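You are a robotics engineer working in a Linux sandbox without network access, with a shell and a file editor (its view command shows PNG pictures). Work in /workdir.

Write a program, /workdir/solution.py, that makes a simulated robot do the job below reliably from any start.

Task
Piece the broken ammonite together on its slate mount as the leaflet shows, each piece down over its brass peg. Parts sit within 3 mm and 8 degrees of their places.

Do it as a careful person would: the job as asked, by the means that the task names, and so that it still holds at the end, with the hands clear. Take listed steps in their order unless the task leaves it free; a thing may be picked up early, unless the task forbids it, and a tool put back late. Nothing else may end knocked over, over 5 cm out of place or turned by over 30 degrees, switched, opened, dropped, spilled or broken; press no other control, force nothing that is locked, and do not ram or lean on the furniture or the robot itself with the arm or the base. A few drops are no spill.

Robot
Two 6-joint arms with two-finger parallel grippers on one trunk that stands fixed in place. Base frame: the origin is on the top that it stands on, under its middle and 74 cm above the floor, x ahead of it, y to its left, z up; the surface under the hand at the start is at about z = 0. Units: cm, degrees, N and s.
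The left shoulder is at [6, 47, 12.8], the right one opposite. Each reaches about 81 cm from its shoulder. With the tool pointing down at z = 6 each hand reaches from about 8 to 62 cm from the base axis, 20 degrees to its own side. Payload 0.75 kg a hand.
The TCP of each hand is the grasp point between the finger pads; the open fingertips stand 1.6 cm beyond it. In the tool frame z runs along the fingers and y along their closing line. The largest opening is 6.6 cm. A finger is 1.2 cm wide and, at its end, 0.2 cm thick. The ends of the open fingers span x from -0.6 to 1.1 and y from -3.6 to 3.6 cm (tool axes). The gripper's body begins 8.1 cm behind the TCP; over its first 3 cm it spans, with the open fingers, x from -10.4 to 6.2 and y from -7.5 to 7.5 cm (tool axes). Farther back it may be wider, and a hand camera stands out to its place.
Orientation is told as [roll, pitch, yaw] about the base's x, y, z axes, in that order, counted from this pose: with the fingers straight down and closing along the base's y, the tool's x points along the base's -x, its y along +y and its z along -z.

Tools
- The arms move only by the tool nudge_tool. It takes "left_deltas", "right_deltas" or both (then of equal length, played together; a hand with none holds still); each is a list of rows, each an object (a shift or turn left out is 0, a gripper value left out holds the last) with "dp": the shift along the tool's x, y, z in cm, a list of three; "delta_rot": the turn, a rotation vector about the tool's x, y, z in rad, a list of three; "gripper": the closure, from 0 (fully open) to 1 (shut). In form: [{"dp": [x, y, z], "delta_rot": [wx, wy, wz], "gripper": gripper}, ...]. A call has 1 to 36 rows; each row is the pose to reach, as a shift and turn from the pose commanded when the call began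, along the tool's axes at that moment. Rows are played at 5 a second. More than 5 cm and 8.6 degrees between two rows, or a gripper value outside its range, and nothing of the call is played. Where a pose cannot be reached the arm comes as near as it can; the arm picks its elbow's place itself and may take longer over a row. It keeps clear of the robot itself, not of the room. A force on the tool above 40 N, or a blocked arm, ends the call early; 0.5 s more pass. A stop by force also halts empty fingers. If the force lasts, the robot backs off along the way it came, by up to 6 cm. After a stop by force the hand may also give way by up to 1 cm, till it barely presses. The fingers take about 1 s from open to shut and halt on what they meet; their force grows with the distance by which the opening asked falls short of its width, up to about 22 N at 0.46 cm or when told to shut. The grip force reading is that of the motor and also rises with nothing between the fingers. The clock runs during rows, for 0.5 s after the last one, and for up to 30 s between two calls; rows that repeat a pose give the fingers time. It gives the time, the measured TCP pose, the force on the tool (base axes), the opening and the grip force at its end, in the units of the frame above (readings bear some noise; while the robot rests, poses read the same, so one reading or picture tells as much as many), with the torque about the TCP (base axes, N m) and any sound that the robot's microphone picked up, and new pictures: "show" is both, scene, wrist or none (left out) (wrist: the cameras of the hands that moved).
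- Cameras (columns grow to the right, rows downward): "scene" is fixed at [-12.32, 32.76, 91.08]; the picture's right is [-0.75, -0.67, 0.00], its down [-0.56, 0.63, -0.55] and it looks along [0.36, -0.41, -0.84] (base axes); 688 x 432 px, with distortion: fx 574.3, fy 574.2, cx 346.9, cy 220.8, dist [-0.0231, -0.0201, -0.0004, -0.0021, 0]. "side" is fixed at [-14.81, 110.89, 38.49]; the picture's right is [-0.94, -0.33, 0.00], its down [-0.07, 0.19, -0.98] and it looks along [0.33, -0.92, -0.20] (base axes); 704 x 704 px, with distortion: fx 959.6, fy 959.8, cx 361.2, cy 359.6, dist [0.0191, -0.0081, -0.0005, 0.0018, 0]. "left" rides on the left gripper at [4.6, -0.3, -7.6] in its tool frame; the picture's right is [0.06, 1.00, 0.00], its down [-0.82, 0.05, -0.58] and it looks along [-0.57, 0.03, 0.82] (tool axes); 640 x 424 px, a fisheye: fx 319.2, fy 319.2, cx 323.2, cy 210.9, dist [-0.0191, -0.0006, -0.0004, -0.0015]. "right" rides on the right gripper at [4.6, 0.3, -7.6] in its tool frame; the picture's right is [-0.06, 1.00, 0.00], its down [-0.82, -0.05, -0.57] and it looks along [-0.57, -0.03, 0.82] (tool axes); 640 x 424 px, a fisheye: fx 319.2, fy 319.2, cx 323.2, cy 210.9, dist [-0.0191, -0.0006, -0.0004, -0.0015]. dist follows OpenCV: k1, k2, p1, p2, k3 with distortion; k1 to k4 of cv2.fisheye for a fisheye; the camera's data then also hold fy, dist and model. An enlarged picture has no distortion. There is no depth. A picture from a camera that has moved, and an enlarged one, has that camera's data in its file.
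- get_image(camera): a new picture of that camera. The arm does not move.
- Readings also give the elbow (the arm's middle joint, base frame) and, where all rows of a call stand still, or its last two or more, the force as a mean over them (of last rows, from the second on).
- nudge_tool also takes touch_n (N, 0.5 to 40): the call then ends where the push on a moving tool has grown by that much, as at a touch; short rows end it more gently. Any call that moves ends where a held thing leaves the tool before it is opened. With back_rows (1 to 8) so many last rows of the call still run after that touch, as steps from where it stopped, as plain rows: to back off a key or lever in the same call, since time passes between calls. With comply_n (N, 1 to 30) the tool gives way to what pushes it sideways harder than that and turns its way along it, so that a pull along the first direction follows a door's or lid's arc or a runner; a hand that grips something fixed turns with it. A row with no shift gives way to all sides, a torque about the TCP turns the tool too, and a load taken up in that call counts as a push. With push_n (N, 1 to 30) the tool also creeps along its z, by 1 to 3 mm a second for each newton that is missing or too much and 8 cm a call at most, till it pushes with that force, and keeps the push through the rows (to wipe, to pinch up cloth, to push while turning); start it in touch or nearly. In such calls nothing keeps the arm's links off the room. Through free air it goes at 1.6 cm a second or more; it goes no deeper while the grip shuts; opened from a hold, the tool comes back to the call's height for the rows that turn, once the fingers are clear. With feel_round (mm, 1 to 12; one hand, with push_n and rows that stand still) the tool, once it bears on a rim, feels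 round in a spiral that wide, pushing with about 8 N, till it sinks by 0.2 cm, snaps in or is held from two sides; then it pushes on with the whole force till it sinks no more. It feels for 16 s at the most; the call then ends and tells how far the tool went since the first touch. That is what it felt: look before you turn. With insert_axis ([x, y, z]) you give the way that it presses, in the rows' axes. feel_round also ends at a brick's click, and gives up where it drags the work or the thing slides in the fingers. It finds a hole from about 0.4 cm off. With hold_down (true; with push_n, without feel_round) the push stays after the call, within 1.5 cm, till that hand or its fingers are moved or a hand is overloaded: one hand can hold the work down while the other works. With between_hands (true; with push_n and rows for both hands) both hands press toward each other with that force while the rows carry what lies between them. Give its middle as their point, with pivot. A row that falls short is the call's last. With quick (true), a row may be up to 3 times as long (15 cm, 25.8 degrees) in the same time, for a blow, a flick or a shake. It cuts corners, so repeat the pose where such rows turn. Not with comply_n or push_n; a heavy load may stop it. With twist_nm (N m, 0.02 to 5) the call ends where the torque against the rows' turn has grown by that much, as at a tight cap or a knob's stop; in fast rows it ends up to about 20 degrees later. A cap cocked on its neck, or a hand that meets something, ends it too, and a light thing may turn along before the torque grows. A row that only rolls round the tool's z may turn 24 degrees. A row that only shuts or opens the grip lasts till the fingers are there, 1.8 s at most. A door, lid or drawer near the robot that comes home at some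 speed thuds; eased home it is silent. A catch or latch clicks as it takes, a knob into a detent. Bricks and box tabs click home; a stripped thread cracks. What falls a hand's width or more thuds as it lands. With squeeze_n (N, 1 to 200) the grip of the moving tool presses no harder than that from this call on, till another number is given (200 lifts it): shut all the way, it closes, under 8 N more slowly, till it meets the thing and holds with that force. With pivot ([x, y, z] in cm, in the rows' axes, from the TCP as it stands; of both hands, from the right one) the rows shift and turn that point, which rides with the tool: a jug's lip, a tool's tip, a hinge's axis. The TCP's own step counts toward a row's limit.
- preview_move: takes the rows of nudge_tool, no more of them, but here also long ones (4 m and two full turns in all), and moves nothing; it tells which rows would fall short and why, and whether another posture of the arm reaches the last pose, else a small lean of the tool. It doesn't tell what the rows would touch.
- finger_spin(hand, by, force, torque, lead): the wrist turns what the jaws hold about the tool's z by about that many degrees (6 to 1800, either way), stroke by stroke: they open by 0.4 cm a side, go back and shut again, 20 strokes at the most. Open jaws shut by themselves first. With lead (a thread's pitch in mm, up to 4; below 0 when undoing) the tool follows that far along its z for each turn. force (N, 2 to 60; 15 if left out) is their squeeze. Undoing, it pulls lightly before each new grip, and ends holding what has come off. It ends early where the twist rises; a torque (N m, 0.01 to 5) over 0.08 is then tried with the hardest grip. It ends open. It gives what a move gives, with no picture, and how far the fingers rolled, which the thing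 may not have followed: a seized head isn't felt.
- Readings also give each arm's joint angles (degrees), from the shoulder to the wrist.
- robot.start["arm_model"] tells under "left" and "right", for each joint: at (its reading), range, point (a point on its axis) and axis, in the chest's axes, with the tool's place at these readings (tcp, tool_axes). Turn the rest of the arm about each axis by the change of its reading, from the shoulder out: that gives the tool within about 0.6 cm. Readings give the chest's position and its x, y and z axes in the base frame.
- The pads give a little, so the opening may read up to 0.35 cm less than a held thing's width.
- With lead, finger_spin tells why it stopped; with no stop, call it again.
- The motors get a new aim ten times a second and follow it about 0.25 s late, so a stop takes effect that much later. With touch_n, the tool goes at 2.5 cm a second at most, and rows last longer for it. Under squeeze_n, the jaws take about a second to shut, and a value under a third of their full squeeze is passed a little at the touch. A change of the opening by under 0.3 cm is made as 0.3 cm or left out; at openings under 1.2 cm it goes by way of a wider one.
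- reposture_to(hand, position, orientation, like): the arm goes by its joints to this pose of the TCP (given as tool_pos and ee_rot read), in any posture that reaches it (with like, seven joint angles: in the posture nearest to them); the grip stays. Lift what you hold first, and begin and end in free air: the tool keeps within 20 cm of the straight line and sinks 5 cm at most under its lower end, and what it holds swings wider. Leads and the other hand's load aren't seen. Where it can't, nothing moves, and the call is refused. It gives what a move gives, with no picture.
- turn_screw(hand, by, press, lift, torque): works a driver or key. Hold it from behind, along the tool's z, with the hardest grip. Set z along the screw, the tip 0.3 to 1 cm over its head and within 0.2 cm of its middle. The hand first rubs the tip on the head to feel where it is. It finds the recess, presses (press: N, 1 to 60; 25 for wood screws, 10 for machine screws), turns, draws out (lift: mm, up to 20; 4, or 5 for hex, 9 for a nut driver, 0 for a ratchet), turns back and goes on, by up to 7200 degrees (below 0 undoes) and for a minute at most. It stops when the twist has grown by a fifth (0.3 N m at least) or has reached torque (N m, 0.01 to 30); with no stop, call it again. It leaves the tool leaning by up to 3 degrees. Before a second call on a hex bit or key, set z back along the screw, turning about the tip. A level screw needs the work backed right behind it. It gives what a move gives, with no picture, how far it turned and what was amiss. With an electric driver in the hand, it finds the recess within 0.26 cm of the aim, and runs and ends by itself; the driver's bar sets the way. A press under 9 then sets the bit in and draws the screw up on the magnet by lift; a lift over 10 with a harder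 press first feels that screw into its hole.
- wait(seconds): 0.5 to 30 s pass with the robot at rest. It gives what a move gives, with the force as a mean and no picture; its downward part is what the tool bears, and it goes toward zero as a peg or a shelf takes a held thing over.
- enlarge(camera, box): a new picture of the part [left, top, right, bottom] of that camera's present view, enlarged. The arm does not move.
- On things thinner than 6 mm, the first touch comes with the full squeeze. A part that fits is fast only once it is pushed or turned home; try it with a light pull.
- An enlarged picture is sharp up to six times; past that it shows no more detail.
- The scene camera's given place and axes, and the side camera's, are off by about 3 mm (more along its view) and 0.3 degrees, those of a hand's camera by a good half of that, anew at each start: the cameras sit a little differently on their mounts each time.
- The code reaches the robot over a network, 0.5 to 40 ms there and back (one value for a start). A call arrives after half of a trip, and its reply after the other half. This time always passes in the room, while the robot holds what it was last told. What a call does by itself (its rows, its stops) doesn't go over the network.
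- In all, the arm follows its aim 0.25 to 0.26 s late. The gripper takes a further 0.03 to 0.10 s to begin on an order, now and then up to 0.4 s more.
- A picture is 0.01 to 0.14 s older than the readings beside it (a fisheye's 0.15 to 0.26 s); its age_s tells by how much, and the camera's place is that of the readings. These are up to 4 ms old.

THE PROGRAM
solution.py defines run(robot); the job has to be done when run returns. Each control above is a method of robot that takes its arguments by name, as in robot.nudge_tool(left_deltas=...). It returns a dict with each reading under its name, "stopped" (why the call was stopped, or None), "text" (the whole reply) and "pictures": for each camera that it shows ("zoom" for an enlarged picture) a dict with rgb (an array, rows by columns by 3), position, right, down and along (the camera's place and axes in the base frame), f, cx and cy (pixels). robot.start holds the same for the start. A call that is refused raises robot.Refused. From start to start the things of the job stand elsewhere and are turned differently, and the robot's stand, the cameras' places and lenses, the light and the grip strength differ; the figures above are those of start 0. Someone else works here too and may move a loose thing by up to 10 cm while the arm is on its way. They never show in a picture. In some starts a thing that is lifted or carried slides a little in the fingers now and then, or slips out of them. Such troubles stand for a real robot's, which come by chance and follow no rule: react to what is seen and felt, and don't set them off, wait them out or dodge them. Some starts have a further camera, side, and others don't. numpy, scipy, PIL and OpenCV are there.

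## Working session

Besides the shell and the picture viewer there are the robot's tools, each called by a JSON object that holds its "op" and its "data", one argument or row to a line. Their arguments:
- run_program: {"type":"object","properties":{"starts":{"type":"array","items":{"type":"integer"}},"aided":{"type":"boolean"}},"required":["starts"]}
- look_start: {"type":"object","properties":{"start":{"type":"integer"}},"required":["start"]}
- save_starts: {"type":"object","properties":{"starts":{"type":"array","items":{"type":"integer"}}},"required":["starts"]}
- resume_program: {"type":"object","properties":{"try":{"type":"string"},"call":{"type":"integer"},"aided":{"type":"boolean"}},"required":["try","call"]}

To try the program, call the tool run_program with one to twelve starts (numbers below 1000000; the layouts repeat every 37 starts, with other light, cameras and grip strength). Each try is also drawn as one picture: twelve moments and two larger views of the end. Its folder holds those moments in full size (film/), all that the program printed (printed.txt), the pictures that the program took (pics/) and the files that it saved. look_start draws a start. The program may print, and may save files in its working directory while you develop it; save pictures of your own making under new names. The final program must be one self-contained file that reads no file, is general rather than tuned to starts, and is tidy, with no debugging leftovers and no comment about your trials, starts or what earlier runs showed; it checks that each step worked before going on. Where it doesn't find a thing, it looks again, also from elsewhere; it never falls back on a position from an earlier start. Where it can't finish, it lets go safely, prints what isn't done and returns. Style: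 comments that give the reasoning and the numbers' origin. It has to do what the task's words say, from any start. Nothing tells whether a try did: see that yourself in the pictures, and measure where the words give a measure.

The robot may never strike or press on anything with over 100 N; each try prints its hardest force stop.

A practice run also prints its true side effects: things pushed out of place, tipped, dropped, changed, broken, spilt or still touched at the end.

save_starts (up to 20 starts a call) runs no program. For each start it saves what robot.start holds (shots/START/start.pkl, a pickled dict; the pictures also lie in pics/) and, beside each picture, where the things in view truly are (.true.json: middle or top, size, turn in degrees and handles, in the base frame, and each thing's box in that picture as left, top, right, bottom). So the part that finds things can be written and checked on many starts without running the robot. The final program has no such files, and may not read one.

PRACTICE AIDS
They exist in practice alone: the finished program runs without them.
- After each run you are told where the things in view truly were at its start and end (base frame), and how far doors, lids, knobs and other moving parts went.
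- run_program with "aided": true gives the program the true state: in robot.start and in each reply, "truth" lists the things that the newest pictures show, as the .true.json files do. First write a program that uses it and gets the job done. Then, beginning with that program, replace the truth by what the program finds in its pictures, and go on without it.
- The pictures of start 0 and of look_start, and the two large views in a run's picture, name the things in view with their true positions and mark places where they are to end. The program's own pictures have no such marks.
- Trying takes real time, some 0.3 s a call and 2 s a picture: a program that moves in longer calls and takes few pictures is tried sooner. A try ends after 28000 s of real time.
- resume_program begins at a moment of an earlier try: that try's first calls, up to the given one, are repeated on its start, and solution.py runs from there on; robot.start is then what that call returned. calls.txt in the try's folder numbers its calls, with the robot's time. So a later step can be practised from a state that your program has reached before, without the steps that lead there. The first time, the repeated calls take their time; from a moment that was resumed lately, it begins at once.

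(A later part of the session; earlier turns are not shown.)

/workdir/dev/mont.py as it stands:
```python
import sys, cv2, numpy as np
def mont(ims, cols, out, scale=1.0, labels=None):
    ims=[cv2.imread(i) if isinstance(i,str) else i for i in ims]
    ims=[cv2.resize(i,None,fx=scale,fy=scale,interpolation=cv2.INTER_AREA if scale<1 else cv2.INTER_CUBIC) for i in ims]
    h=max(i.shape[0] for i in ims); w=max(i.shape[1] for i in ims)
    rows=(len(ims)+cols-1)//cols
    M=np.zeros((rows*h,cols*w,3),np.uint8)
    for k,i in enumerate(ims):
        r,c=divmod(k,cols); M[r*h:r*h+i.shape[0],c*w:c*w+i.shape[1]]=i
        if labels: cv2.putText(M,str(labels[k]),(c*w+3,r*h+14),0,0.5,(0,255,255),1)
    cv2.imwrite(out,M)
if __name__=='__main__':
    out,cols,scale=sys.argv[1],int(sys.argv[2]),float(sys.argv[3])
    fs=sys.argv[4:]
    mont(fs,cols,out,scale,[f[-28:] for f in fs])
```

{"op": "run_program", "data": {
  "starts": [1031,157,1001,197,1015,33],
  "aided": true
}}

```text
start 1031: the program ran to its end; ended at 5776 s after 1273 calls; force stops 0; side effects: none; picture: runs/036_start1031/film.png
truly, at the start (base frame, cm): slate mount middle [31.6, -6.2, 1.8], turned -91.0 degrees; ammonite piece middle [40.4, -39.3, 2.8], turned 165.0 degrees; ammonite piece middle [44.2, 27.9, 2.7], turned 172.0 degrees; ammonite piece middle [28.6, 21.2, 2.5], turned -82.0 degrees; ammonite piece middle [18.2, -26.5, 2.0], turned -177.0 degrees; ammonite piece middle [34.7, -25.6, 2.2], turned 12.0 degrees; ammonite piece middle [40.2, 12.7, 2.1], turned -175.0 degrees; ammonite piece middle [25.4, -38.5, 2.0], turned -28.0 degrees; ammonite piece middle [40.6, 18.6, 1.9], turned 164.0 degrees; ammonite piece middle [31.6, 11.7, 1.8], turned -31.0 degrees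; fossil board middle [32.3, 21.8, 0.4], turned -97.0 degrees; ammonite leaflet middle [60.5, -10.0, 13.3], turned -86.0 degrees; fossil board middle [33.5, -33.5, 0.4], turned -90.0 degrees
truly, at the end (base frame, cm): slate mount middle [31.6, -6.2, 1.8], turned -91.0 degrees; ammonite piece middle [40.4, -39.3, 2.8], turned 165.0 degrees; ammonite piece middle [44.2, 27.9, 2.7], turned 172.0 degrees; ammonite piece middle [28.6, 21.2, 2.5], turned -82.0 degrees; ammonite piece middle [18.2, -26.5, 2.0], turned -177.0 degrees; ammonite piece middle [34.7, -25.6, 2.2], turned 13.0 degrees; ammonite piece middle [37.2, -8.2, 2.9], turned -133.0 degrees; ammonite piece middle [32.7, -9.6, 2.8], turned 175.0 degrees; ammonite piece middle [29.4, -7.2, 2.7], turned 123.0 degrees; ammonite piece middle [29.2, -3.4, 2.6], turned 71.0 degrees; duster middle [29.7, -59.6, 2.3], its own corners [[35.3, -58.7, 0.1], [30.0, -68.4, 0.8], [25.6, -68.2, 0.1], [31.3, -48.8, 0.9]], 19% lying open; fossil board middle [33.5, -33.5, 0.4], turned -90.0 degrees; fossil board middle [32.3, 21.8, 0.4], turned -97.0 degrees
piece 3: no hand can take it from where it lies to its seat
piece 3: no hand can take it from where it lies to its seat
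piece 3: no hand can take it from where it lies to its seat
piece 3: its pose is not the same from one look to the next
piece 3: it is nowhere to be seen
piece 3: its pose is not the same from one look to the next
piece 3: it is nowhere to be seen
piece 3: it is nowhere to be seen
piece 3: it is nowhere to be seen
piece 3: its pose is not the same from one look to the next
piece 3: it is nowhere to be seen
piece 3: its pose is not the same from one look to the next
piece 3: it is nowhere to be seen
piece 3: it is nowhere to be seen
piece 3: it is nowhere to be seen
piece 3: its pose is not the same from one look to the next
piece 3: it is nowhere to be seen
piece 3: it is nowhere to be seen
piece 3: it is nowhere to be seen
piece 5: no hand can take it from where it lies to its seat
piece 5: it is nowhere to be seen
piece 5: it is nowhere to be seen
piece 5: it is nowhere to be seen
piece 5: it is nowhere to be seen
Not done: these pieces are not seated (1 is the smallest): 5, 6, 7, 8, 9.
calls 1274 pics 557 cpu 2881

start 157: the program ran to its end; ended at 1258 s after 505 calls; force stops 0; side effects: none; picture: runs/036_start157/film.png
truly, at the start (base frame, cm): slate mount middle [30.4, -6.9, 1.8], turned -90.0 degrees; ammonite piece middle [37.7, -41.2, 2.8], turned 18.0 degrees; ammonite piece middle [43.5, 27.2, 2.7], turned -31.0 degrees; ammonite piece middle [26.5, 16.9, 2.5], turned -106.0 degrees; ammonite piece middle [26.4, -30.6, 2.4], turned 108.0 degrees; ammonite piece middle [40.9, -28.3, 2.2], turned -144.0 degrees; ammonite piece middle [43.1, 15.9, 2.1], turned 120.0 degrees; ammonite piece middle [25.8, -39.7, 2.0], turned -30.0 degrees; ammonite piece middle [25.9, 25.8, 1.9], turned 167.0 degrees; ammonite piece middle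 [34.7, 12.6, 1.8], turned -94.0 degrees; fossil board middle [33.5, 21.6, 0.4], turned -86.0 degrees; ammonite leaflet middle [59.3, -9.6, 13.3], turned -92.0 degrees; fossil board middle [33.5, -33.5, 0.4], turned -90.0 degrees
truly, at the end (base frame, cm): slate mount middle [30.4, -6.7, 1.8], turned -90.0 degrees; ammonite piece middle [24.6, -11.2, 3.6], turned 128.0 degrees; ammonite piece middle [23.6, -3.4, 3.5], turned 77.0 degrees; ammonite piece middle [28.5, 1.6, 3.3], turned 24.0 degrees; ammonite piece middle [34.8, 0.9, 3.2], turned -27.0 degrees; ammonite piece middle [37.8, -3.8, 3.0], turned -80.0 degrees; ammonite piece middle [36.1, -8.7, 2.9], turned -131.0 degrees; ammonite piece middle [31.6, -10.0, 2.8], turned 176.0 degrees; ammonite piece middle [28.2, -7.8, 2.7], turned 122.0 degrees; ammonite piece middle [28.0, -4.0, 2.6], turned 72.0 degrees; duster middle [29.7, -59.6, 2.3], its own corners [[35.3, -58.7, 0.1], [30.1, -68.4, 0.8], [25.6, -68.2, 0.1], [31.3, -48.8, 0.9]], 19% lying open; fossil board middle [33.5, -33.5, 0.4], turned -90.0 degrees; fossil board middle [33.5, 21.6, 0.4], turned -86.0 degrees
piece 2: the left arm stopped: stopped in row 12 (left hand): the held thing left the tool; the commanded pose is now the measured one
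piece 2: the right arm stopped: stopped in row 4 (right hand): the held thing left the tool; the commanded pose is now the measured one
All nine pieces sit on their pegs.
calls 506 pics 153 cpu 231

start 1001: the program ran to its end; ended at 833 s after 389 calls; force stops 0; side effects: none; picture: runs/036_start1001/film.png
truly, at the start (base frame, cm): slate mount middle [32.8, -4.8, 1.8], turned -89.0 degrees; ammonite piece middle [36.0, -38.7, 2.8], turned -98.0 degrees; ammonite piece middle [44.0, 29.1, 2.7], turned 134.0 degrees; ammonite piece middle [26.4, 13.0, 2.5], turned -2.0 degrees; ammonite piece middle [15.9, -24.3, 1.6], turned 24.0 degrees; ammonite piece middle [39.2, -24.6, 2.2], turned -44.0 degrees; ammonite piece middle [42.3, 16.3, 2.1], turned 80.0 degrees; ammonite piece middle [25.8, -39.7, 2.0], turned -30.0 degrees; ammonite piece middle [30.8, 27.6, 1.9], turned 69.0 degrees; ammonite piece middle [37.0, 14.2, 1.8], turned 92.0 degrees; fossil board middle [33.5, 21.5, 0.4], turned -90.0 degrees; ammonite leaflet middle [62.1, -3.1, 13.3], turned -89.0 degrees; fossil board middle [33.5, -33.5, 0.4], turned -90.0 degrees
truly, at the end (base frame, cm): slate mount middle [32.8, -4.9, 1.8], turned -89.0 degrees; ammonite piece middle [27.1, -9.4, 3.6], turned 128.0 degrees; ammonite piece middle [26.0, -1.5, 3.5], turned 77.0 degrees; ammonite piece middle [30.8, 3.6, 3.3], turned 25.0 degrees; ammonite piece middle [37.2, 2.9, 3.2], turned -27.0 degrees; ammonite piece middle [40.2, -2.0, 3.0], turned -78.0 degrees; ammonite piece middle [38.5, -6.8, 2.9], turned -131.0 degrees; ammonite piece middle [34.0, -8.2, 2.8], turned 177.0 degrees; ammonite piece middle [30.6, -5.9, 2.7], turned 126.0 degrees; ammonite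 piece middle [30.4, -2.1, 2.6], turned 76.0 degrees; duster middle [29.7, -59.6, 2.3], its own corners [[35.3, -58.7, 0.1], [30.1, -68.4, 0.8], [25.6, -68.2, 0.1], [31.3, -48.8, 0.9]], 19% lying open; fossil board middle [33.5, -33.5, 0.4], turned -90.0 degrees; fossil board middle [33.5, 21.5, 0.4], turned -90.0 degrees
All nine pieces sit on their pegs.
calls 390 pics 121 cpu 80

start 197: the program ran to its end; ended at 813 s after 375 calls; force stops 0; side effects: none; picture: runs/036_start197/film.png
truly, at the start (base frame, cm): slate mount middle [34.2, -11.4, 1.8], turned -89.0 degrees; ammonite piece middle [42.1, -41.6, 2.8], turned 20.0 degrees; ammonite piece middle [45.3, 23.5, 2.7], turned 123.0 degrees; ammonite piece middle [31.7, 7.4, 2.5], turned 8.0 degrees; ammonite piece middle [20.8, -32.0, 2.4], turned -51.0 degrees; ammonite piece middle [39.6, -31.3, 2.2], turned 29.0 degrees; ammonite piece middle [41.8, 9.1, 2.1], turned 133.0 degrees; ammonite piece middle [25.7, -44.7, 2.0], turned -30.0 degrees; ammonite piece middle [29.0, 20.2, 1.9], turned 176.0 degrees; ammonite piece middle [36.1, 16.4, 1.8], turned 155.0 degrees; fossil board middle [33.5, 16.5, 0.4], turned -90.0 degrees; ammonite leaflet middle [60.1, -7.9, 13.3], turned -95.0 degrees; fossil board middle [33.5, -38.5, 0.4], turned -90.0 degrees
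truly, at the end (base frame, cm): slate mount middle [34.2, -11.4, 1.8], turned -89.0 degrees; ammonite piece middle [28.5, -16.0, 3.6], turned 129.0 degrees; ammonite piece middle [27.3, -8.1, 3.5], turned 77.0 degrees; ammonite piece middle [32.0, -3.0, 3.3], turned 25.0 degrees; ammonite piece middle [38.5, -3.5, 3.2], turned -27.0 degrees; ammonite piece middle [41.5, -8.4, 3.0], turned -79.0 degrees; ammonite piece middle [39.8, -13.2, 2.9], turned -131.0 degrees; ammonite piece middle [35.4, -14.7, 2.8], turned 178.0 degrees; ammonite piece middle [32.0, -12.5, 2.7], turned 125.0 degrees; ammonite piece middle [31.6, -8.7, 2.6], turned 76.0 degrees; fossil board middle [33.5, -38.5, 0.4], turned -90.0 degrees; duster middle [29.7, -64.6, 2.3], its own corners [[35.3, -63.7, 0.1], [30.0, -73.4, 0.8], [25.6, -73.2, 0.1], [31.3, -53.8, 0.9]], 19% lying open; fossil board middle [33.5, 16.5, 0.4], turned -90.0 degrees
All nine pieces sit on their pegs.
calls 376 pics 121 cpu 86

start 1015: the program ran to its end; ended at 750 s after 368 calls; force stops 0; side effects: none; picture: runs/036_start1015/film.png
truly, at the start (base frame, cm): slate mount middle [32.1, -6.6, 1.8], turned 6.0 degrees; ammonite piece middle [47.9, -37.4, 2.7], turned -8.0 degrees; ammonite piece middle [36.2, 27.1, 2.7], turned -15.0 degrees; ammonite piece middle [34.4, 19.6, 2.5], turned 3.0 degrees; ammonite piece middle [22.0, -24.2, 2.4], turned -1.0 degrees; ammonite piece middle [34.6, -34.1, 2.2], turned 145.0 degrees; ammonite piece middle [43.7, 18.0, 2.1], turned -170.0 degrees; ammonite piece middle [25.7, -39.7, 2.0], turned -30.0 degrees; ammonite piece middle [26.1, 26.6, 1.9], turned 162.0 degrees; ammonite piece middle [34.8, 11.6, 1.8], turned 162.0 degrees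; fossil board middle [33.2, 20.7, 0.4], turned -88.0 degrees; ammonite leaflet middle [62.0, -3.6, 13.3], turned -90.0 degrees; fossil board middle [33.5, -33.5, 0.4], turned -90.0 degrees
truly, at the end (base frame, cm): slate mount middle [32.1, -6.6, 1.8], turned 6.0 degrees; ammonite piece middle [37.1, -11.8, 3.6], turned -136.0 degrees; ammonite piece middle [29.5, -13.7, 3.5], turned 172.0 degrees; ammonite piece middle [23.9, -9.3, 3.3], turned 121.0 degrees; ammonite piece middle [24.0, -2.9, 3.2], turned 68.0 degrees; ammonite piece middle [28.5, 0.5, 3.0], turned 16.0 degrees; ammonite piece middle [33.5, -0.8, 2.9], turned -37.0 degrees; ammonite piece middle [35.4, -5.1, 2.8], turned -88.0 degrees; ammonite piece middle [33.3, -8.7, 2.7], turned -141.0 degrees; ammonite piece middle [29.7, -9.3, 2.6], turned 166.0 degrees; duster middle [29.7, -59.6, 2.3], its own corners [[35.3, -58.7, 0.1], [30.0, -68.4, 0.8], [25.6, -68.2, 0.1], [31.3, -48.8, 0.9]], 19% lying open; fossil board middle [33.5, -33.5, 0.4], turned -90.0 degrees; fossil board middle [33.2, 20.7, 0.4], turned -88.0 degrees
All nine pieces sit on their pegs.
calls 369 pics 112 cpu 38

start 33: the program ran to its end; ended at 651 s after 316 calls; force stops 0; side effects: none; picture: runs/036_start33/film.png
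truly, at the start (base frame, cm): slate mount middle [32.5, 4.0, 1.8], turned -90.0 degrees; ammonite piece middle [41.0, -29.8, 2.8], turned -95.0 degrees; ammonite piece middle [39.4, 38.9, 2.7], turned 152.0 degrees; ammonite piece middle [26.1, 27.4, 2.5], turned -110.0 degrees; ammonite piece middle [19.1, -17.7, 1.9], turned -89.0 degrees; ammonite piece middle [43.9, -16.3, 2.2], turned -100.0 degrees; ammonite piece middle [44.7, 26.0, 2.1], turned 15.0 degrees; ammonite piece middle [26.0, -24.6, 2.0], turned 84.0 degrees; ammonite piece middle [26.7, 37.7, 1.9], turned 160.0 degrees; ammonite piece middle [33.9, 22.2, 1.8], turned 128.0 degrees; duster middle [29.7, -49.6, 2.3], its own corners [[35.3, -48.7, 0.1], [30.0, -58.4, 0.8], [25.6, -58.2, 0.1], [31.3, -38.8, 0.9]], 19% lying open; fossil board middle [33.5, 31.5, 0.4], turned -90.0 degrees; fossil board middle [33.6, -24.7, 0.4], turned -90.0 degrees
truly, at the end (base frame, cm): slate mount middle [32.5, 4.0, 1.8], turned -90.0 degrees; ammonite piece middle [26.7, -0.5, 3.6], turned 128.0 degrees; ammonite piece middle [25.7, 7.3, 3.5], turned 76.0 degrees; ammonite piece middle [30.6, 12.4, 3.3], turned 25.0 degrees; ammonite piece middle [36.9, 11.7, 3.2], turned -28.0 degrees; ammonite piece middle [39.8, 6.9, 3.0], turned -80.0 degrees; ammonite piece middle [38.1, 2.1, 2.9], turned -132.0 degrees; ammonite piece middle [33.7, 0.7, 2.8], turned 176.0 degrees; ammonite piece middle [30.3, 3.0, 2.7], turned 124.0 degrees; ammonite piece middle [30.1, 6.8, 2.6], turned 72.0 degrees; duster middle [29.7, -49.6, 2.3], its own corners [[35.3, -48.7, 0.1], [30.0, -58.4, 0.8], [25.6, -58.2, 0.1], [31.3, -38.8, 0.9]], 19% lying open; fossil board middle [33.5, 31.5, 0.4], turned -90.0 degrees;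 fossil board middle [33.6, -24.7, 0.4], turned -90.0 degrees
All nine pieces sit on their pegs.
calls 317 pics 102 cpu 32
```

```bash
cd /workdir; head -60 runs/036_start1031/notes.txt | cut -c1-220; cat src/e_job.py | sed -n 1,260p
```

```text
[16] calibrated right 7 0.92 [30.92 -5.79] -90.53 [ 0.   -0.21  0.21  0.48  0.07 -0.11 -0.06  0.08 -0.15  0.    0.   -0.02  0.25 -0.13  0.   -0.33  0.06  0.43 -1.45 -0.3  -0.18]
[32] calibrated left 7 2.33 [30.92 -5.79] -90.53 [-0.03  0.   -0.14  0.22  0.29  0.    0.03 -0.18 -0.34 -0.41  0.11 -0.16 -0.73  1.12  0.02 -1.05 -0.4   0.72 -0.11  1.02  0.84]
[38] survey right 0 2:[ 36.95 -38.07   0.11] 5:[ 17.81 -26.49   0.22] 8:[ 39.95 -39.63   0.47]
[40] survey right 0 1:[ 24.96 -37.3    1.48] 2:[ 36.95 -38.07   0.11] 5:[ 17.81 -26.49   0.22] 8:[ 39.95 -39.63   0.47]
[42] survey right 0 1:[ 24.96 -37.3    1.48] 2:[ 36.95 -38.07   0.11] 5:[ 17.81 -26.49   0.22] 8:[ 39.95 -39.63   0.47]
[44] survey right 0 1:[ 24.96 -37.3    1.48] 2:[ 36.95 -38.07   0.11] 5:[ 17.81 -26.49   0.22] 8:[ 39.95 -39.63   0.47]
[46] survey right 0 1:[ 25.01 -38.24   1.91] 2:[ 36.95 -38.07   0.11] 5:[ 17.81 -26.49   0.22] 8:[ 39.95 -39.63   0.47]
[49] survey left 4 1:[39.9  18.72  0.58] 2:[ 36.95 -38.07   0.11] 3:[39.15 12.81  0.96] 5:[ 17.81 -26.49   0.22] 6:[28.14 21.39  0.94] 7:[42.93 27.85  0.97] 8:[ 39.95 -39.63   0.47]
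[51] survey left 4 0:[31.23 12.23  0.54] 1:[39.9  18.72  0.58] 2:[ 36.95 -38.07   0.11] 3:[39.15 12.81  0.96] 5:[ 17.81 -26.49   0.22] 6:[28.25 21.35  0.8 ] 7:[42.97 27.84  1.04] 8:[ 39.95 -39.63   0.47]
[53] survey left 5 0:[31.15 12.17  0.7 ] 1:[39.74 18.75  0.83] 2:[ 36.95 -38.07   0.11] 3:[39.35 12.79  0.92] 5:[ 17.81 -26.49   0.22] 6:[28.25 21.35  0.8 ] 7:[43.08 27.82  1.06] 8:[ 39.95 -39.63   0.47]
[55] survey left 5 0:[31.15 12.17  0.7 ] 1:[39.76 18.62  0.86] 2:[ 36.95 -38.07   0.11] 3:[39.35 12.79  0.92] 5:[ 17.81 -26.49   0.22] 6:[28.25 21.35  0.8 ] 7:[43.08 27.82  1.06] 8:[ 39.95 -39.63   0.47]
[57] survey left 5 0:[31.15 12.17  0.7 ] 1:[39.76 18.62  0.86] 2:[ 36.95 -38.07   0.11] 3:[39.35 12.79  0.92] 5:[ 17.81 -26.49   0.22] 6:[28.31 21.38  0.98] 7:[43.1  27.85  0.94] 8:[ 39.95 -39.63   0.47]
[59] survey left 5 0:[31.15 12.17  0.7 ] 1:[39.76 18.62  0.86] 2:[39.97 28.43  0.87] 3:[39.35 12.79  0.92] 5:[ 17.81 -26.49   0.22] 6:[28.31 21.38  0.98] 7:[43.1  27.85  0.94] 8:[ 39.95 -39.63   0.47]
[61] survey left 5 0:[31.15 12.17  0.7 ] 1:[39.76 18.62  0.86] 2:[39.97 28.43  0.87] 3:[39.35 12.79  0.92] 5:[ 17.81 -26.49   0.22] 6:[28.31 21.38  0.98] 7:[43.1  27.85  0.94] 8:[ 39.95 -39.63   0.47]
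[63] survey left 5 0:[31.15 12.17  0.7 ] 1:[39.76 18.62  0.86] 2:[39.97 28.43  0.87] 3:[39.35 12.79  0.92] 5:[ 17.81 -26.49   0.22] 6:[28.31 21.38  0.98] 7:[43.1  27.85  0.94] 8:[ 39.95 -39.63   0.47]
[65] survey left 5 0:[31.15 12.17  0.7 ] 1:[39.71 18.71  0.87] 2:[39.97 28.43  0.87] 3:[39.38 12.73  0.69] 5:[ 17.81 -26.49   0.22] 6:[28.31 21.38  0.98] 7:[43.1  27.85  0.94] 8:[ 39.95 -39.63   0.47]
[67] survey left 5 0:[31.14 12.28  0.43] 1:[39.71 18.71  0.87] 2:[39.97 28.43  0.87] 3:[39.38 12.73  0.69] 5:[ 17.81 -26.49   0.22] 6:[28.31 21.38  0.98] 7:[43.1  27.85  0.94] 8:[ 39.95 -39.63   0.47]
[69] survey left 5 0:[31.14 12.28  0.43] 1:[39.71 18.71  0.87] 2:[39.97 28.43  0.87] 3:[39.38 12.73  0.69] 5:[ 17.81 -26.49   0.22] 6:[28.31 21.38  0.98] 7:[43.1  27.85  0.94] 8:[ 39.95 -39.63   0.47]
[71] survey left 5 0:[31.14 12.28  0.43] 1:[39.71 18.71  0.87] 2:[39.97 28.43  0.87] 3:[39.38 12.73  0.69] 4:[41.81 13.29 -1.56] 5:[ 17.81 -26.49   0.22] 6:[28.31 21.38  0.98] 7:[43.1  27.85  0.94] 8:[ 39.95 -39.63   0.4
[74] survey right 5 0:[31.14 12.28  0.43] 1:[39.71 18.71  0.87] 2:[39.97 28.43  0.87] 3:[39.38 12.73  0.69] 4:[41.81 13.29 -1.56] 5:[ 17.81 -26.49   0.22] 6:[28.31 21.38  0.98] 7:[43.1  27.85  0.94] 8:[ 39.95 -39.63   0.
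[76] survey right 5 0:[31.14 12.28  0.43] 1:[39.71 18.71  0.87] 2:[39.97 28.43  0.87] 3:[39.38 12.73  0.69] 4:[41.81 13.29 -1.56] 5:[ 17.81 -26.49   0.22] 6:[28.31 21.38  0.98] 7:[43.1  27.85  0.94] 8:[ 39.95 -39.63   0.
[78] survey right 5 0:[31.14 12.28  0.43] 1:[39.71 18.71  0.87] 2:[39.97 28.43  0.87] 3:[39.38 12.73  0.69] 4:[41.81 13.29 -1.56] 5:[ 17.81 -26.49   0.22] 6:[28.31 21.38  0.98] 7:[43.1  27.85  0.94] 8:[ 39.95 -39.63   0.
[80] survey right 7 0:[31.14 12.28  0.43] 1:[39.71 18.71  0.87] 2:[ 69.74 -11.25   0.3 ] 3:[39.38 12.73  0.69] 4:[41.81 13.29 -1.56] 5:[ 17.81 -26.49   0.22] 6:[28.31 21.38  0.98] 7:[43.1  27.85  0.94] 8:[ 39.66 -39.17  
[82] survey right 7 0:[31.14 12.15  1.03] 1:[39.71 18.71  0.87] 2:[ 69.74 -11.25   0.3 ] 3:[39.38 12.73  0.69] 4:[55.56 -3.85  0.24] 5:[ 17.81 -26.49   0.22] 6:[28.31 21.38  0.98] 7:[43.1  27.85  0.94] 8:[ 39.66 -39.17  
[84] survey right 7 0:[31.14 12.15  1.03] 1:[39.71 18.71  0.87] 2:[ 69.74 -11.25   0.3 ] 3:[39.38 12.73  0.69] 4:[55.56 -3.85  0.24] 5:[ 17.81 -26.49   0.22] 6:[28.31 21.38  0.98] 7:[43.1  27.85  0.94] 8:[ 39.66 -39.17  
[86] survey right 7 0:[31.14 12.15  1.03] 1:[39.71 18.71  0.87] 2:[ 69.74 -11.25   0.3 ] 3:[39.38 12.73  0.69] 4:[55.56 -3.85  0.24] 5:[ 17.59 -26.18   1.14] 6:[28.31 21.38  0.98] 7:[43.1  27.85  0.94] 8:[ 39.66 -39.17  
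[86] PLAN 0 left lean 3.02 opening 4.12 seat
[92] sight 0 0.99 [31.12 12.26  0.77] tilt 0.01 roll -0.00 moved 0.40
[95] at grasp [-0.18  0.2  -0.1 ] 4.09 short -0.30
[97] in hand 2.06 [ 0.   -0.09  0.02  0.07  0.28 -1.61] 0.76 0.98
[99] in hand 2.06 [-0.    0.    0.    0.01  0.08 -0.02] 0.97 0.97
[101] in hand 2.06 [-0.01 -0.01  0.01  0.   -0.04 -0.04] 0.89 0.89
[101] mount 146 147 [-0.03  0.03  0.   -0.01 -0.    0.  ]
[101] SEATCHECK 0 jut -0.48 lean 0.71 True [-65.32  57.53  43.19  -1.32  77.96  48.61]
[104] in hand 2.06 [ 0.    0.01  0.   -0.01  0.11 -0.07] 0.95 0.95
[105] over [ 0.01  0.11  1.01  0.24 -0.06  0.04]
[106] over [ 0.01  0.12  0.97  0.24 -0.06  0.03]
[107] over [ 0.02  0.02  0.94 -0.06 -0.03  0.13]
[108] down [-0.11 -0.09 -0.02 -0.27 -0.12  0.09]
[109] in hand 2.06 [-0.03  0.01  0.07  0.06 -0.07 -1.43] 0.82 0.88
[115] sits 0 [-0.09 -0.06  0.14  0.48  0.42 -1.66] 0.90
[115] PLAN 1 left lean 7.21 opening 4.29 seat
[119] sight 1 0.94 [39.67 18.82  0.93] tilt 0.02 roll 0.01 moved 0.16
[122] at grasp [ 0.07 -0.05 -0.01] 4.29 short -0.46
[124] in hand 2.20 [-0.01 -0.06 -0.06 -0.04  0.15  4.96] 0.34 0.98
[126] in hand 2.20 [-0.   -0.    0.   -0.    0.01 -0.09] 0.98 0.98
[128] in hand 2.20 [-0.    0.   -0.01  0.05  0.12 -0.06] 0.94 0.94
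[128] mount 125 125 [-0.01 -0.03 -0.02  0.14  0.03  0.01]
[128] SEATCHECK 1 jut -0.28 lean 6.06 True [-66.81  61.43  36.33  -0.75  75.31   0.76]
[131] in hand 2.20 [ 0.   -0.   -0.   -0.    0.03  0.  ] 0.98 0.98
[132] over [-0.13 -0.09  1.26 -0.15 -0.02 -0.  ]
[133] over [ 0.01  0.14  1.31  0.06 -0.47  0.03]
[134] over [ 0.05  0.03  1.37 -0.25 -0.51  0.09]
[135] down [ 0.03  0.03  0.01 -0.48 -0.66  0.12]
[136] in hand 2.20 [-0.02 -0.01 -0.01 -0.01  0.    0.19] 0.93 0.93
[142] sits 1 [ 0.   -0.03  0.09 -0.43  0.64  0.27] 0.94
[142] SETBACK piece 3 no hand can take it from where it lies to its seat
[145] ARRIVAL 1.21
[152] on top? 0.42 0.40 [59.49 -6.81  2.8 ] 0.00
[152] sight 2 0.42 [59.58 -6.8   2.64] tilt 122.88 roll 124.42 moved 16.34
# ------------------------------------------------------------------------------------------ the job

# Where a hand goes to look the table over: ahead, and to its own side.  A view takes in about
# 20 by 45 cm.  The second round is made only for what the first has missed.
PIECE_LOOKOUTS = [[(14, 24), (25, 22), (36, 26), (37, 39), (24, 37)],
                  [(14, 42), (30, 56), (46, 40), (42, 20), (34, 4), (23, 2), (14, 8)]]
MOUNT_LOOKOUTS = [(27, 5), (20, -6), (33, 12), (19, 18), (32, 30)]
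# Calibration views of the mount, spread over each wrist joint's range: the tool's roll, its lean
# toward the shoulder and sideways (degrees), and its distance.
CALIBRATION_VIEWS = [(-130, 20, 0, 13), (-65, 10, 18, 11), (0, 30, 0, 16), (0, 5, 0, 9),
                     (65, 10, -18, 11), (130, 20, 0, 13)]
UNCALIBRATED = spread_of(3, [5, 5, 20])         # the readings' errors, from the robot's data sheet
LEVEL = spread_of([1, 1, 0.5], [0.1, 0.1, 15])
# Merits of a piece's fit: the right pose gives about 0.95, a look-alike 0.8 at the most.
SURE, LIKELY = 0.82, 0.62
# Offsets at which a piece is tried if it won't go down: the socket's catch is about 0.2 cm.
PEG_SEARCH = [(0, 0), (0, 0), (-0.1, 0), (0, -0.1), (0.1, 0), (0, 0.1), (-0.15, -0.1), (0.15, 0.1)]
STANDOFF = shift(z=-6)  # this far back along the fingers they are clear of any piece
STEPS_PER_PIECE, SURVEYS = 16, 8


def levelled(pose, z=None):
    return level_pose(pose[0, 3], pose[1, 3], pose[2, 3] if z is None else z, yaw_of(pose))


def apart(k, one, other):
    """How far any point of piece k is moved between two poses."""
    return norm(apply(one, ROUGH[k]) - apply(other, ROUGH[k])).max()


class Job:
    def __init__(self, robot):
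        self.robot = robot
        self.arms = [Arm(robot, "right"), Arm(robot, "left")]
        self.arm = None         # the one at work; the other waits at its own side
        self.mount = None
        self.mount_in_doubt = False
        self.loose = {}         # piece -> where it was last seen
        self.seated = set()
        self.held = None        # the pose of the piece in the hand, in the tool frame
        self.clinging = False   # whether it stays on a finger when the hand opens
        self.failed = []        # the steps in a row that have not got the piece off the ground
        self.surveys = 0

    @property
    def unseated(self):
        return [k for k in range(PIECES) if k not in self.seated]

    def planner(self, k):
        return Planner(self.mount, self.seated, self.loose, k)

    # ---- moving about

    @property
    def free_air(self):
        """The height above which nothing is in the way, not even a piece that stands on end."""
        tops = [apply(pose, ROUGH[k])[..., 2].max() + 1.5 for k, pose in self.loose.items()]
        return max([CARRY_HEIGHT] + tops)

    def travel(self, goal, hanging=FINGERTIP + 0.5):
        """Take the tool up, across and down to the goal, with this much hanging below it."""
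        start, end = (raised(pose, self.free_air + hanging) for pose in (self.arm.pose, goal))
        # While it turns, the gripper's body keeps off the leaflet and the trunk as at both ends.
        far = max(overhang(start), overhang(end), 0 if self.mount is None else far_edge(self.mount))
        near = min(7, *(apply(pose, BODY)[:, 0].min() for pose in (start, end)))
        # It turns at an easy lean, and that way round which keeps the last joint within its range.
        heading, *_, roll = self.arm.joints_for(end) - self.arm.joints_for(start)
        poses = [start]
        for target, swing in ((eased(start), 0), (eased(end), heading - roll), (end, 0)):
            for pose in line(poses[-1], target, 3, 7.5 * DEG, swing):
                ahead = max(0, near - apply(pose, BODY)[:, 0].min()) - max(0, overhang(pose) - far)
                poses.append(shift(ahead) @ pose)
        self.arm.move(*poses, goal)

    @staticmethod
    def waiting_pose(arm):
        return shift(arm.shoulder[0] + 27, arm.shoulder[1], 24) @ DOWN

    def use(self, arm):
        if self.arm not in (None, arm):
            self.travel(self.waiting_pose(self.arm))
        self.arm = arm

    def look_from(self, ahead, aside):
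        self.travel(shift(ahead, aside * np.sign(self.arm.shoulder[1]), 22) @ DOWN)
        return self.arm.look()

    def look_at(self, point, roll, lean, sway, distance, back=1):
        """A view of a point; the tool leans farther toward the shoulder where it must to reach."""
        heading = math.atan2(*(point - self.arm.shoulder)[1::-1])
        for extra in range(30):
            pose = (level_pose(*point, heading) @ shift(-extra / 2) @ turn(y=-(lean + extra) * DEG)
                    @ turn(x=sway * DEG) @ DOWN @ turn(z=roll * DEG) @ shift(back, 0, -distance))
            if self.arm.reaches(pose):
                break
        self.travel(pose)
        return self.arm.look()

    # ---- finding things

    def search_mount(self, spread):
        for lookout in MOUNT_LOOKOUTS:
            view = self.look_from(*lookout)
            fit = find_mount(view, self.seated, spread)
            if fit:
                return view, fit
        raise Setback("the mount's outlines are not to be seen")

    def calibrate(self):
        """Calibrate both arms on the mount.  The first also settles where the mount is."""
        for arm in self.arms:
            arm.errors = np.zeros(len(UNKNOWNS))
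            arm.reposture(self.waiting_pose(arm))
        for arm in self.arms:
            self.use(arm)
            view, fit = self.search_mount(UNCALIBRATED)
            sightings, leeway = [(arm.joints, view.pose, fit)], 0.001
            if arm is self.arms[0]:
                self.mount, leeway = levelled(fit.pose, SLATE_TOP), 5
            self.mount, misfit = arm.calibrate(sightings, self.mount, leeway)
            for angles in CALIBRATION_VIEWS[::1 if arm.joints[5] < 0 else -1]:
                view = self.look_at(self.mount[:3, 3], *angles)
                fit = MountFit(view, self.mount, (), self.mount[:3, 3], spread_of(1, 3),
                               (12, 12, 8, 5, 3, 2))
                fit = fit if fit.good else find_mount(view, (), UNCALIBRATED)
                if fit:
                    sightings.append((arm.joints, view.pose, fit))
                    self.mount, misfit = arm.calibrate(sightings, self.mount, leeway)
            note('calibrated', arm.side, len(sightings), misfit, self.mount[:2, 3], yaw_of(self.mount) / DEG, arm.errors / UNKNOWNS)  #DEV
            if len(sightings) < 5 or misfit > 7:
                raise Setback("the views of the mount do not agree")
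        # The arms agree with each other only if the mount has stayed put all the while.
        self.use(self.arms[0])
        view = self.look_at(self.mount[:3, 3], 0, 15, 0, 14)
        fit = MountFit(view, self.mount, (), self.mount[:3, 3], spread_of(0.1, 0.3), (5, 3, 2))
        if not fit.good:
            raise Setback("the mount was moved meanwhile")

    @property
    def ammonite(self):
        return mount_bodies(self.mount, self.seated, pegs=False)

    def astray(self, k, pose):
        """A mark-down for a pose that floats over a board or is sunk in the ground or the ammonite.
        A piece looks much like its neighbour in size seen from nearer or farther, which would
        do just that."""
        points = apply(pose, ROUGH[k])
        on_slate = (abs(apply(inv(self.mount), points)[..., :2]) < SLATE_HALF - 0.5).all(-1)
        gap = (points[..., 2] - SLATE_TOP * on_slate).min()
        floating = 0 if on_slate.any() else gap - BOARD_TOP
        to_spine = min(norm(rings.mean(1) - points.mean((0, 1))).min() for rings in self.ammonite)
        return 0.3 * max(0, floating - 0.4, -gap - 0.4, HALF_WIDTH[k] + 0.3 - to_spine)

    def candidates(self, view, kinds, attitudes):
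        """What may be loose pieces in a view, as (merit, k, pose)."""
        found = []
        for k, guess in spot_pieces(view, kinds, attitudes, view.pose[:2, 3] + [12, 0], 20):
            for windows in (FROM_AFAR, FROM_CLOSE):     # a board's wooden rim can mislead the first
                pose, share = fit_piece([view], k, guess, spread_of(1, [8, 8, 15]), windows)
                found.append((merit_of([view], k, pose, share) - self.astray(k, pose), k, pose))
        return found

    def table_views(self):
        for lookouts in PIECE_LOOKOUTS:
            for arm in sorted(self.arms, key=lambda arm: arm is not self.arm):
                self.use(arm)
                for lookout in lookouts:
                    yield self.look_from(*lookout).without(self.ammonite, 2)

    def survey(self, fallen=()):
        """Look the table over until every loose piece is found, each at a place of its own."""
        self.surveys += 1
        if self.surveys > SURVEYS:
            raise Setback("it is nowhere to be seen")
        # The end of a big piece can pass for a small one that has fallen over, so these are masked.
        found, others = [], [apply(self.loose[j], ROUGH[j]) for j in self.loose if j not in fallen]
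        for view in self.table_views():
            found += self.candidates(view, self.unseated, UPRIGHT)
            found += self.candidates(view.without(others, 2), fallen, TUMBLED) if fallen else []
            places, sure = {}, 0
            for merit, k, pose in sorted(found, key=FIRST, reverse=True):
                taken = any(norm((pose @ MIDDLE[k] - other @ MIDDLE[j])[:2, 3])
                            < HALF_WIDTH[j] + HALF_WIDTH[k] - 0.3 for j, other in places.items())
                if merit > (SURE if k in self.loose else LIKELY) and k not in places and not taken:
                    places[k] = pose
                    sure += merit > SURE
            note('survey', self.arm.side, sure, *[f'{k}:{m[:3, 3]}' for k, m in sorted(places.items())])  #DEV
            if sure == len(self.unseated):
                break
        self.loose.update(places)

    def sight(self, k, whole):
        """The merit and pose of piece k in views from several sides: at its last place, or else
        among the shapes round about that are not other pieces, or else on top of the ammonite."""
        views, last = [view.without(self.ammonite, 2) for view in whole], self.loose[k]
        merit, pose = locate(views, k, [(view, last) for view in views])
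        if merit < SURE:
            for j in set(self.loose) - {k}:
                other, share = fit_piece(views, j, self.loose[j], spread_of(1, 15))
                if share > SURE:
                    views = [view.without([apply(other, ROUGH[j])], 2) for view in views]
            merit, pose = locate(views, k, [(view, last) for view in views])
        for plane, attitudes in itertools.product((ON_BOARD, ON_TABLE), (UPRIGHT, TUMBLED)):
            if merit < SURE:
                guesses = [(view, guess) for view in views for _, guess in
                           spot_pieces(view, [k], attitudes, last[:2, 3], 14, plane)]
                merit, pose = max((merit, pose), locate(views, k, guesses), key=FIRST)
        if merit < SURE:
            guesses = [fitted(views, k, guess, (5, 5, 3, 3, 2))[1]
                       for guess in spot_on_ammonite(views, k, self.mount)]
            bare_merit, on_top = best_fit(whole, k, guesses + [pose, last], FROM_CLOSE)
            note('on top?', float(merit), float(bare_merit), on_top[:3, 3], self.astray(k, on_top))  #DEV
            if bare_merit > max(merit, LIKELY):     # against more shell, one edge in seven is lost
                against_shell = in_sight(whole, k, on_top) - in_sight(views, k, on_top)
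                merit, pose = bare_merit + against_shell / 7, on_top
        if tilt_of(pose) < 20 * DEG:     # a small tilt is mostly the fit's error
            flat, share = fit_piece(views, k, levelled(pose), LEVEL)
            pose = flat if merit_of(views, k, flat, share) > merit - 0.06 else pose
        note('sight', k, float(merit), pose[:3, 3], 'tilt', tilt_of(pose) / DEG, 'roll', math.atan2(pose[2, 1], pose[2, 2]) / DEG, 'moved', apart(k, pose, last))  #DEV
        keep('held', k=k, pose=pose)  #DEV
        # A poor fit still counts where it bears out what was seen before.
        return merit - self.astray(k, pose) + (SURE - LIKELY) * (apart(k, pose, last) < 0.7), pose

    def search(self, k):
        """Look from three sides at the piece's last place, then at the ammonite, and then look the
        whole table over."""
        for place in (self.loose[k] @ MIDDLE[k], self.mount @ POLE) if k in self.loose else ():
            rolls = (-110, 0, 110) if self.arm.joints[5] < 0 else (110, 0, -110)
            views = [self.look_at(place[:3, 3], roll, 10, 0, 16, back=4.5) for roll in rolls]
            merit, pose = self.sight(k, views)
            if merit > LIKELY:
                self.loose[k] = pose
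            if merit > SURE:
                return
        self.survey([k])

    def examine(self, k):
        """Plan the next step, and fix the piece's pose from two sides on the way down to it."""
        for _ in range(4):
            if k not in self.loose:
                raise Setback("it has not been seen")
            expected = self.loose[k]
            step = self.planner(k).plan(self.arms, self.failed)
            note('PLAN', k, step.arm.side, 'lean', lean_of(expected @ step.tool) / DEG, 'opening', step.opening, *(['seat'] if step.place is None else [step.place[:3, 3], 'tilt', tilt_of(step.place) / DEG]))  #DEV
            self.use(step.arm)
            self.travel(expected @ step.tool @ STANDOFF @ shift(0, 4, -3))
            first = self.arm.look()
            self.arm.move(expected @ step.tool @ STANDOFF)
            merit, pose = self.sight(k, [first, self.arm.look()])
            if merit < SURE:
                self.search(k)
                continue
            self.loose[k] = pose
            if apart(k, pose, expected) < 1.5:
                return step
        raise Setback("its pose is not the same from one look to the next")

    def check_hold(self, k, among_others=False):
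        """Update `held`, for the piece may have slid in the fingers.  Gives the view."""
        if self.arm.opening < HALF_WIDTH[k]:
```

```bash
cd /workdir && cat dev/lib.py; cat dev/t42.py; ls runs/036_start1031/pics | head -60 | tr '\n' ' '
```

```text
import glob, json, pickle, sys, os, time
for _f in sorted(glob.glob('/workdir/src/[a-z]_*.py')): exec(compile(open(_f).read(),_f,'exec'))
from mont import mont
np.set_printoptions(precision=2,suppress=True,linewidth=190)
def loadv(p):
    p=p[:-4] if p.endswith('.png') else p
    d=json.load(open(p+'.json')); d['rgb']=cv2.imread(p+'.png')[...,::-1].copy()
    if 'dist' in d: d['dist']=np.array(d['dist'])
    return View(d)
def truth(i,cam='scene'): return json.load(open(f'/workdir/shots/{i}/pics/000_{cam}.true.json'))['things']
def bgr(v): return v.rgb[...,::-1].astype(np.uint8).copy()
def drawp(v,k,pose,size=400,pad=15):
    C=contour_samples(v,k,pose)[0]; A=v.project(apply(pose,SHAPE[k])).reshape(-1,2); lo=np.clip(A.min(0)-pad,0,[600,400]).astype(int); hi=np.maximum((A.max(0)+pad).astype(int),lo+20)
    f=size/(hi-lo).max(); im=cv2.resize(bgr(v)[lo[1]:hi[1],lo[0]:hi[0]],None,fx=f,fy=f,interpolation=cv2.INTER_CUBIC)
    for a in C: cv2.circle(im,tuple(map(int,((a-lo+.5)*f).round())),1,(255,0,255),-1)
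    return im
def runviews(d):
    """yield (index, View with the pose the program used, log extras)"""
    log=pickle.load(open(f'/workdir/runs/{d}/log.pkl','rb'))
    files=sorted(f for f in glob.glob(f'/workdir/runs/{d}/pics/*.png') if '/000_' not in f)
    files.sort(key=lambda f:int(os.path.basename(f).split('_')[0]))
    ent=[(i,l) for i,l in enumerate(log) if i and l[2]['pictures']]
    assert len(files)==len(ent),(len(files),len(ent))
    return log,{i:f for (i,l),f in zip(ent,files)}
def getview(log,files,i):
    v=loadv(files[i]); e=log[i][3]['view'][0]; v.pose=e['pose']; v.tool=e['tool']
    v.clear&=~v.cover([apply(e['tool'],r) for r in fingers(e['opening'])],6); return v
SZ=[4.5,5.0,5.6,6.2,6.9,7.6,8.5,9.4,10.4]
def tpose(t):
    k=int(np.argmin(abs(np.array(SZ)-max(t['size'])))); P=SHAPE[k].reshape(-1,3); c=(P.min(0)+P.max(0))/2
    return k,level_pose(*t['centre'],(t['yaw']+180)*DEG)@shift(*-c)
def tworld(i):
    T=[t for f in glob.glob(f'/workdir/shots/{i}/pics/*.true.json') for t in json.load(open(f))['things']]
    m=[t for t in T if 'mount' in t['name']][0]
    return level_pose(*m['centre'][:2],1.5,m['yaw']*DEG),dict(tpose(t) for t in T if 'piece' in t['name']),T
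def fakearms(i):
    class R: start=pickle.load(open(f'/workdir/shots/{i}/start.pkl','rb'))
    return [Arm(R,h) for h in ('left','right')]
def tagged(log,tag): return [(i,l[3][tag][0]) for i,l in enumerate(log) if tag in l[3]]
def truth_at(log,i):
    out={}
    for l in log[:i+1]:
        for t in l[2].get('truth') or []:
            if 'piece' in t['name']: k,p=tpose(t); out[k]=(p,t)
            if 'mount' in t['name']: out['mount']=level_pose(*t['centre'][:2],SLATE_TOP,t['yaw']*DEG)
    return out
def runmount(d):
    import re
    l=[x for x in open(f'/workdir/runs/{d}/notes.txt') if 'calibrated' in x][-1]
    m=re.search(r'\[\s*(-?[\d.]+)\s+(-?[\d.]+)\s*\] (-?[\d.]+)',l); return level_pose(float(m[1]),float(m[2]),SLATE_TOP,float(m[3])*DEG)
def fakejob(d):
    J=Job.__new__(Job); J.mount=runmount(d); J.seated=set(); J.loose={}; return J
def centre(k,pose):
    P=SHAPE[k].reshape(-1,3); return apply(pose,(P.min(0)+P.max(0))/2)
def _hide(v,b,m): v.clear=v.without(b,m).clear
View.hide=_hide
def note(*a): NOTES.append(' '.join(f'{x:.2f}' if isinstance(x,float) else str(x) for x in a))
def keep(*a,**k): pass
NOTES=[]
import sys,json,cv2,numpy as np
sys.path.insert(0,'/workdir');sys.path.insert(0,'/workdir/dev')
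import solution as S
from mont import mont
def load(f):
    j=json.load(open(f[:-4]+'.json'));j['rgb']=cv2.imread(f)[...,::-1];return S.View(j)
def warmim(v):
    w=np.clip(v.warm,-1,1);return np.dstack([127-127*w,127*(w>.6)+60,127+127*w]).astype(np.uint8)
if __name__=='__main__':
    ims=[]
    for f in sys.argv[2:]:
        v=load(f);r,g,b=cv2.split(cv2.GaussianBlur(v.rgb,(0,0),.8));br=(r+g+b)/3+10
        print(f,'cast15 %.3f'%np.percentile(((r-b)/br)[v.clear],15),'white',[float(np.percentile(c[v.clear],99.9).round()) for c in(r,g,b)],'burnt %.2f'%(b[v.clear]>.96*np.percentile(b[v.clear],99.9)).mean())
        ims+=[v.rgb[...,::-1].astype(np.uint8),warmim(v)]
    mont(ims,2,'/tmp/w.png',float(sys.argv[1]))
000_left.json 000_left.png 000_right.json 000_right.png 000_scene.json 000_scene.png 000_side.json 000_side.png 005_right.json 005_right.png 008_right.json 008_right.png 011_right.json 011_right.png 014_right.json 014_right.png 016_right.json 016_right.png 019_right.json 019_right.png 022_right.json 022_right.png 028_left.json 028_left.png 031_left.json 031_left.png 034_left.json 034_left.png 037_left.json 037_left.png 039_left.json 039_left.png 042_left.json 042_left.png 045_left.json 045_left.png 051_right.json 051_right.png 053_right.json 053_right.png 056_right.json 056_right.png 058_right.json 058_right.png 061_right.json 061_right.png 063_right.json 063_right.png 067_left.json 067_left.png 070_left.json 070_left.png 073_left.json 073_left.png 075_left.json 075_left.png 078_left.json 078_left.png 080_left.json 080_left.png 
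```

```bash
cd /workdir && P=runs/036_start1031/pics; python dev/t42.py 0.9 $P/053_right.png $P/056_right.png $P/058_right.png $P/063_right.png
```

```text
runs/036_start1031/pics/053_right.png cast15 -0.131 white [255.0, 255.0, 255.0] burnt 0.30
runs/036_start1031/pics/056_right.png cast15 -0.127 white [255.0, 255.0, 255.0] burnt 0.39
runs/036_start1031/pics/058_right.png cast15 -0.119 white [255.0, 255.0, 255.0] burnt 0.38
runs/036_start1031/pics/063_right.png cast15 -0.122 white [255.0, 255.0, 255.0] burnt 0.46
```

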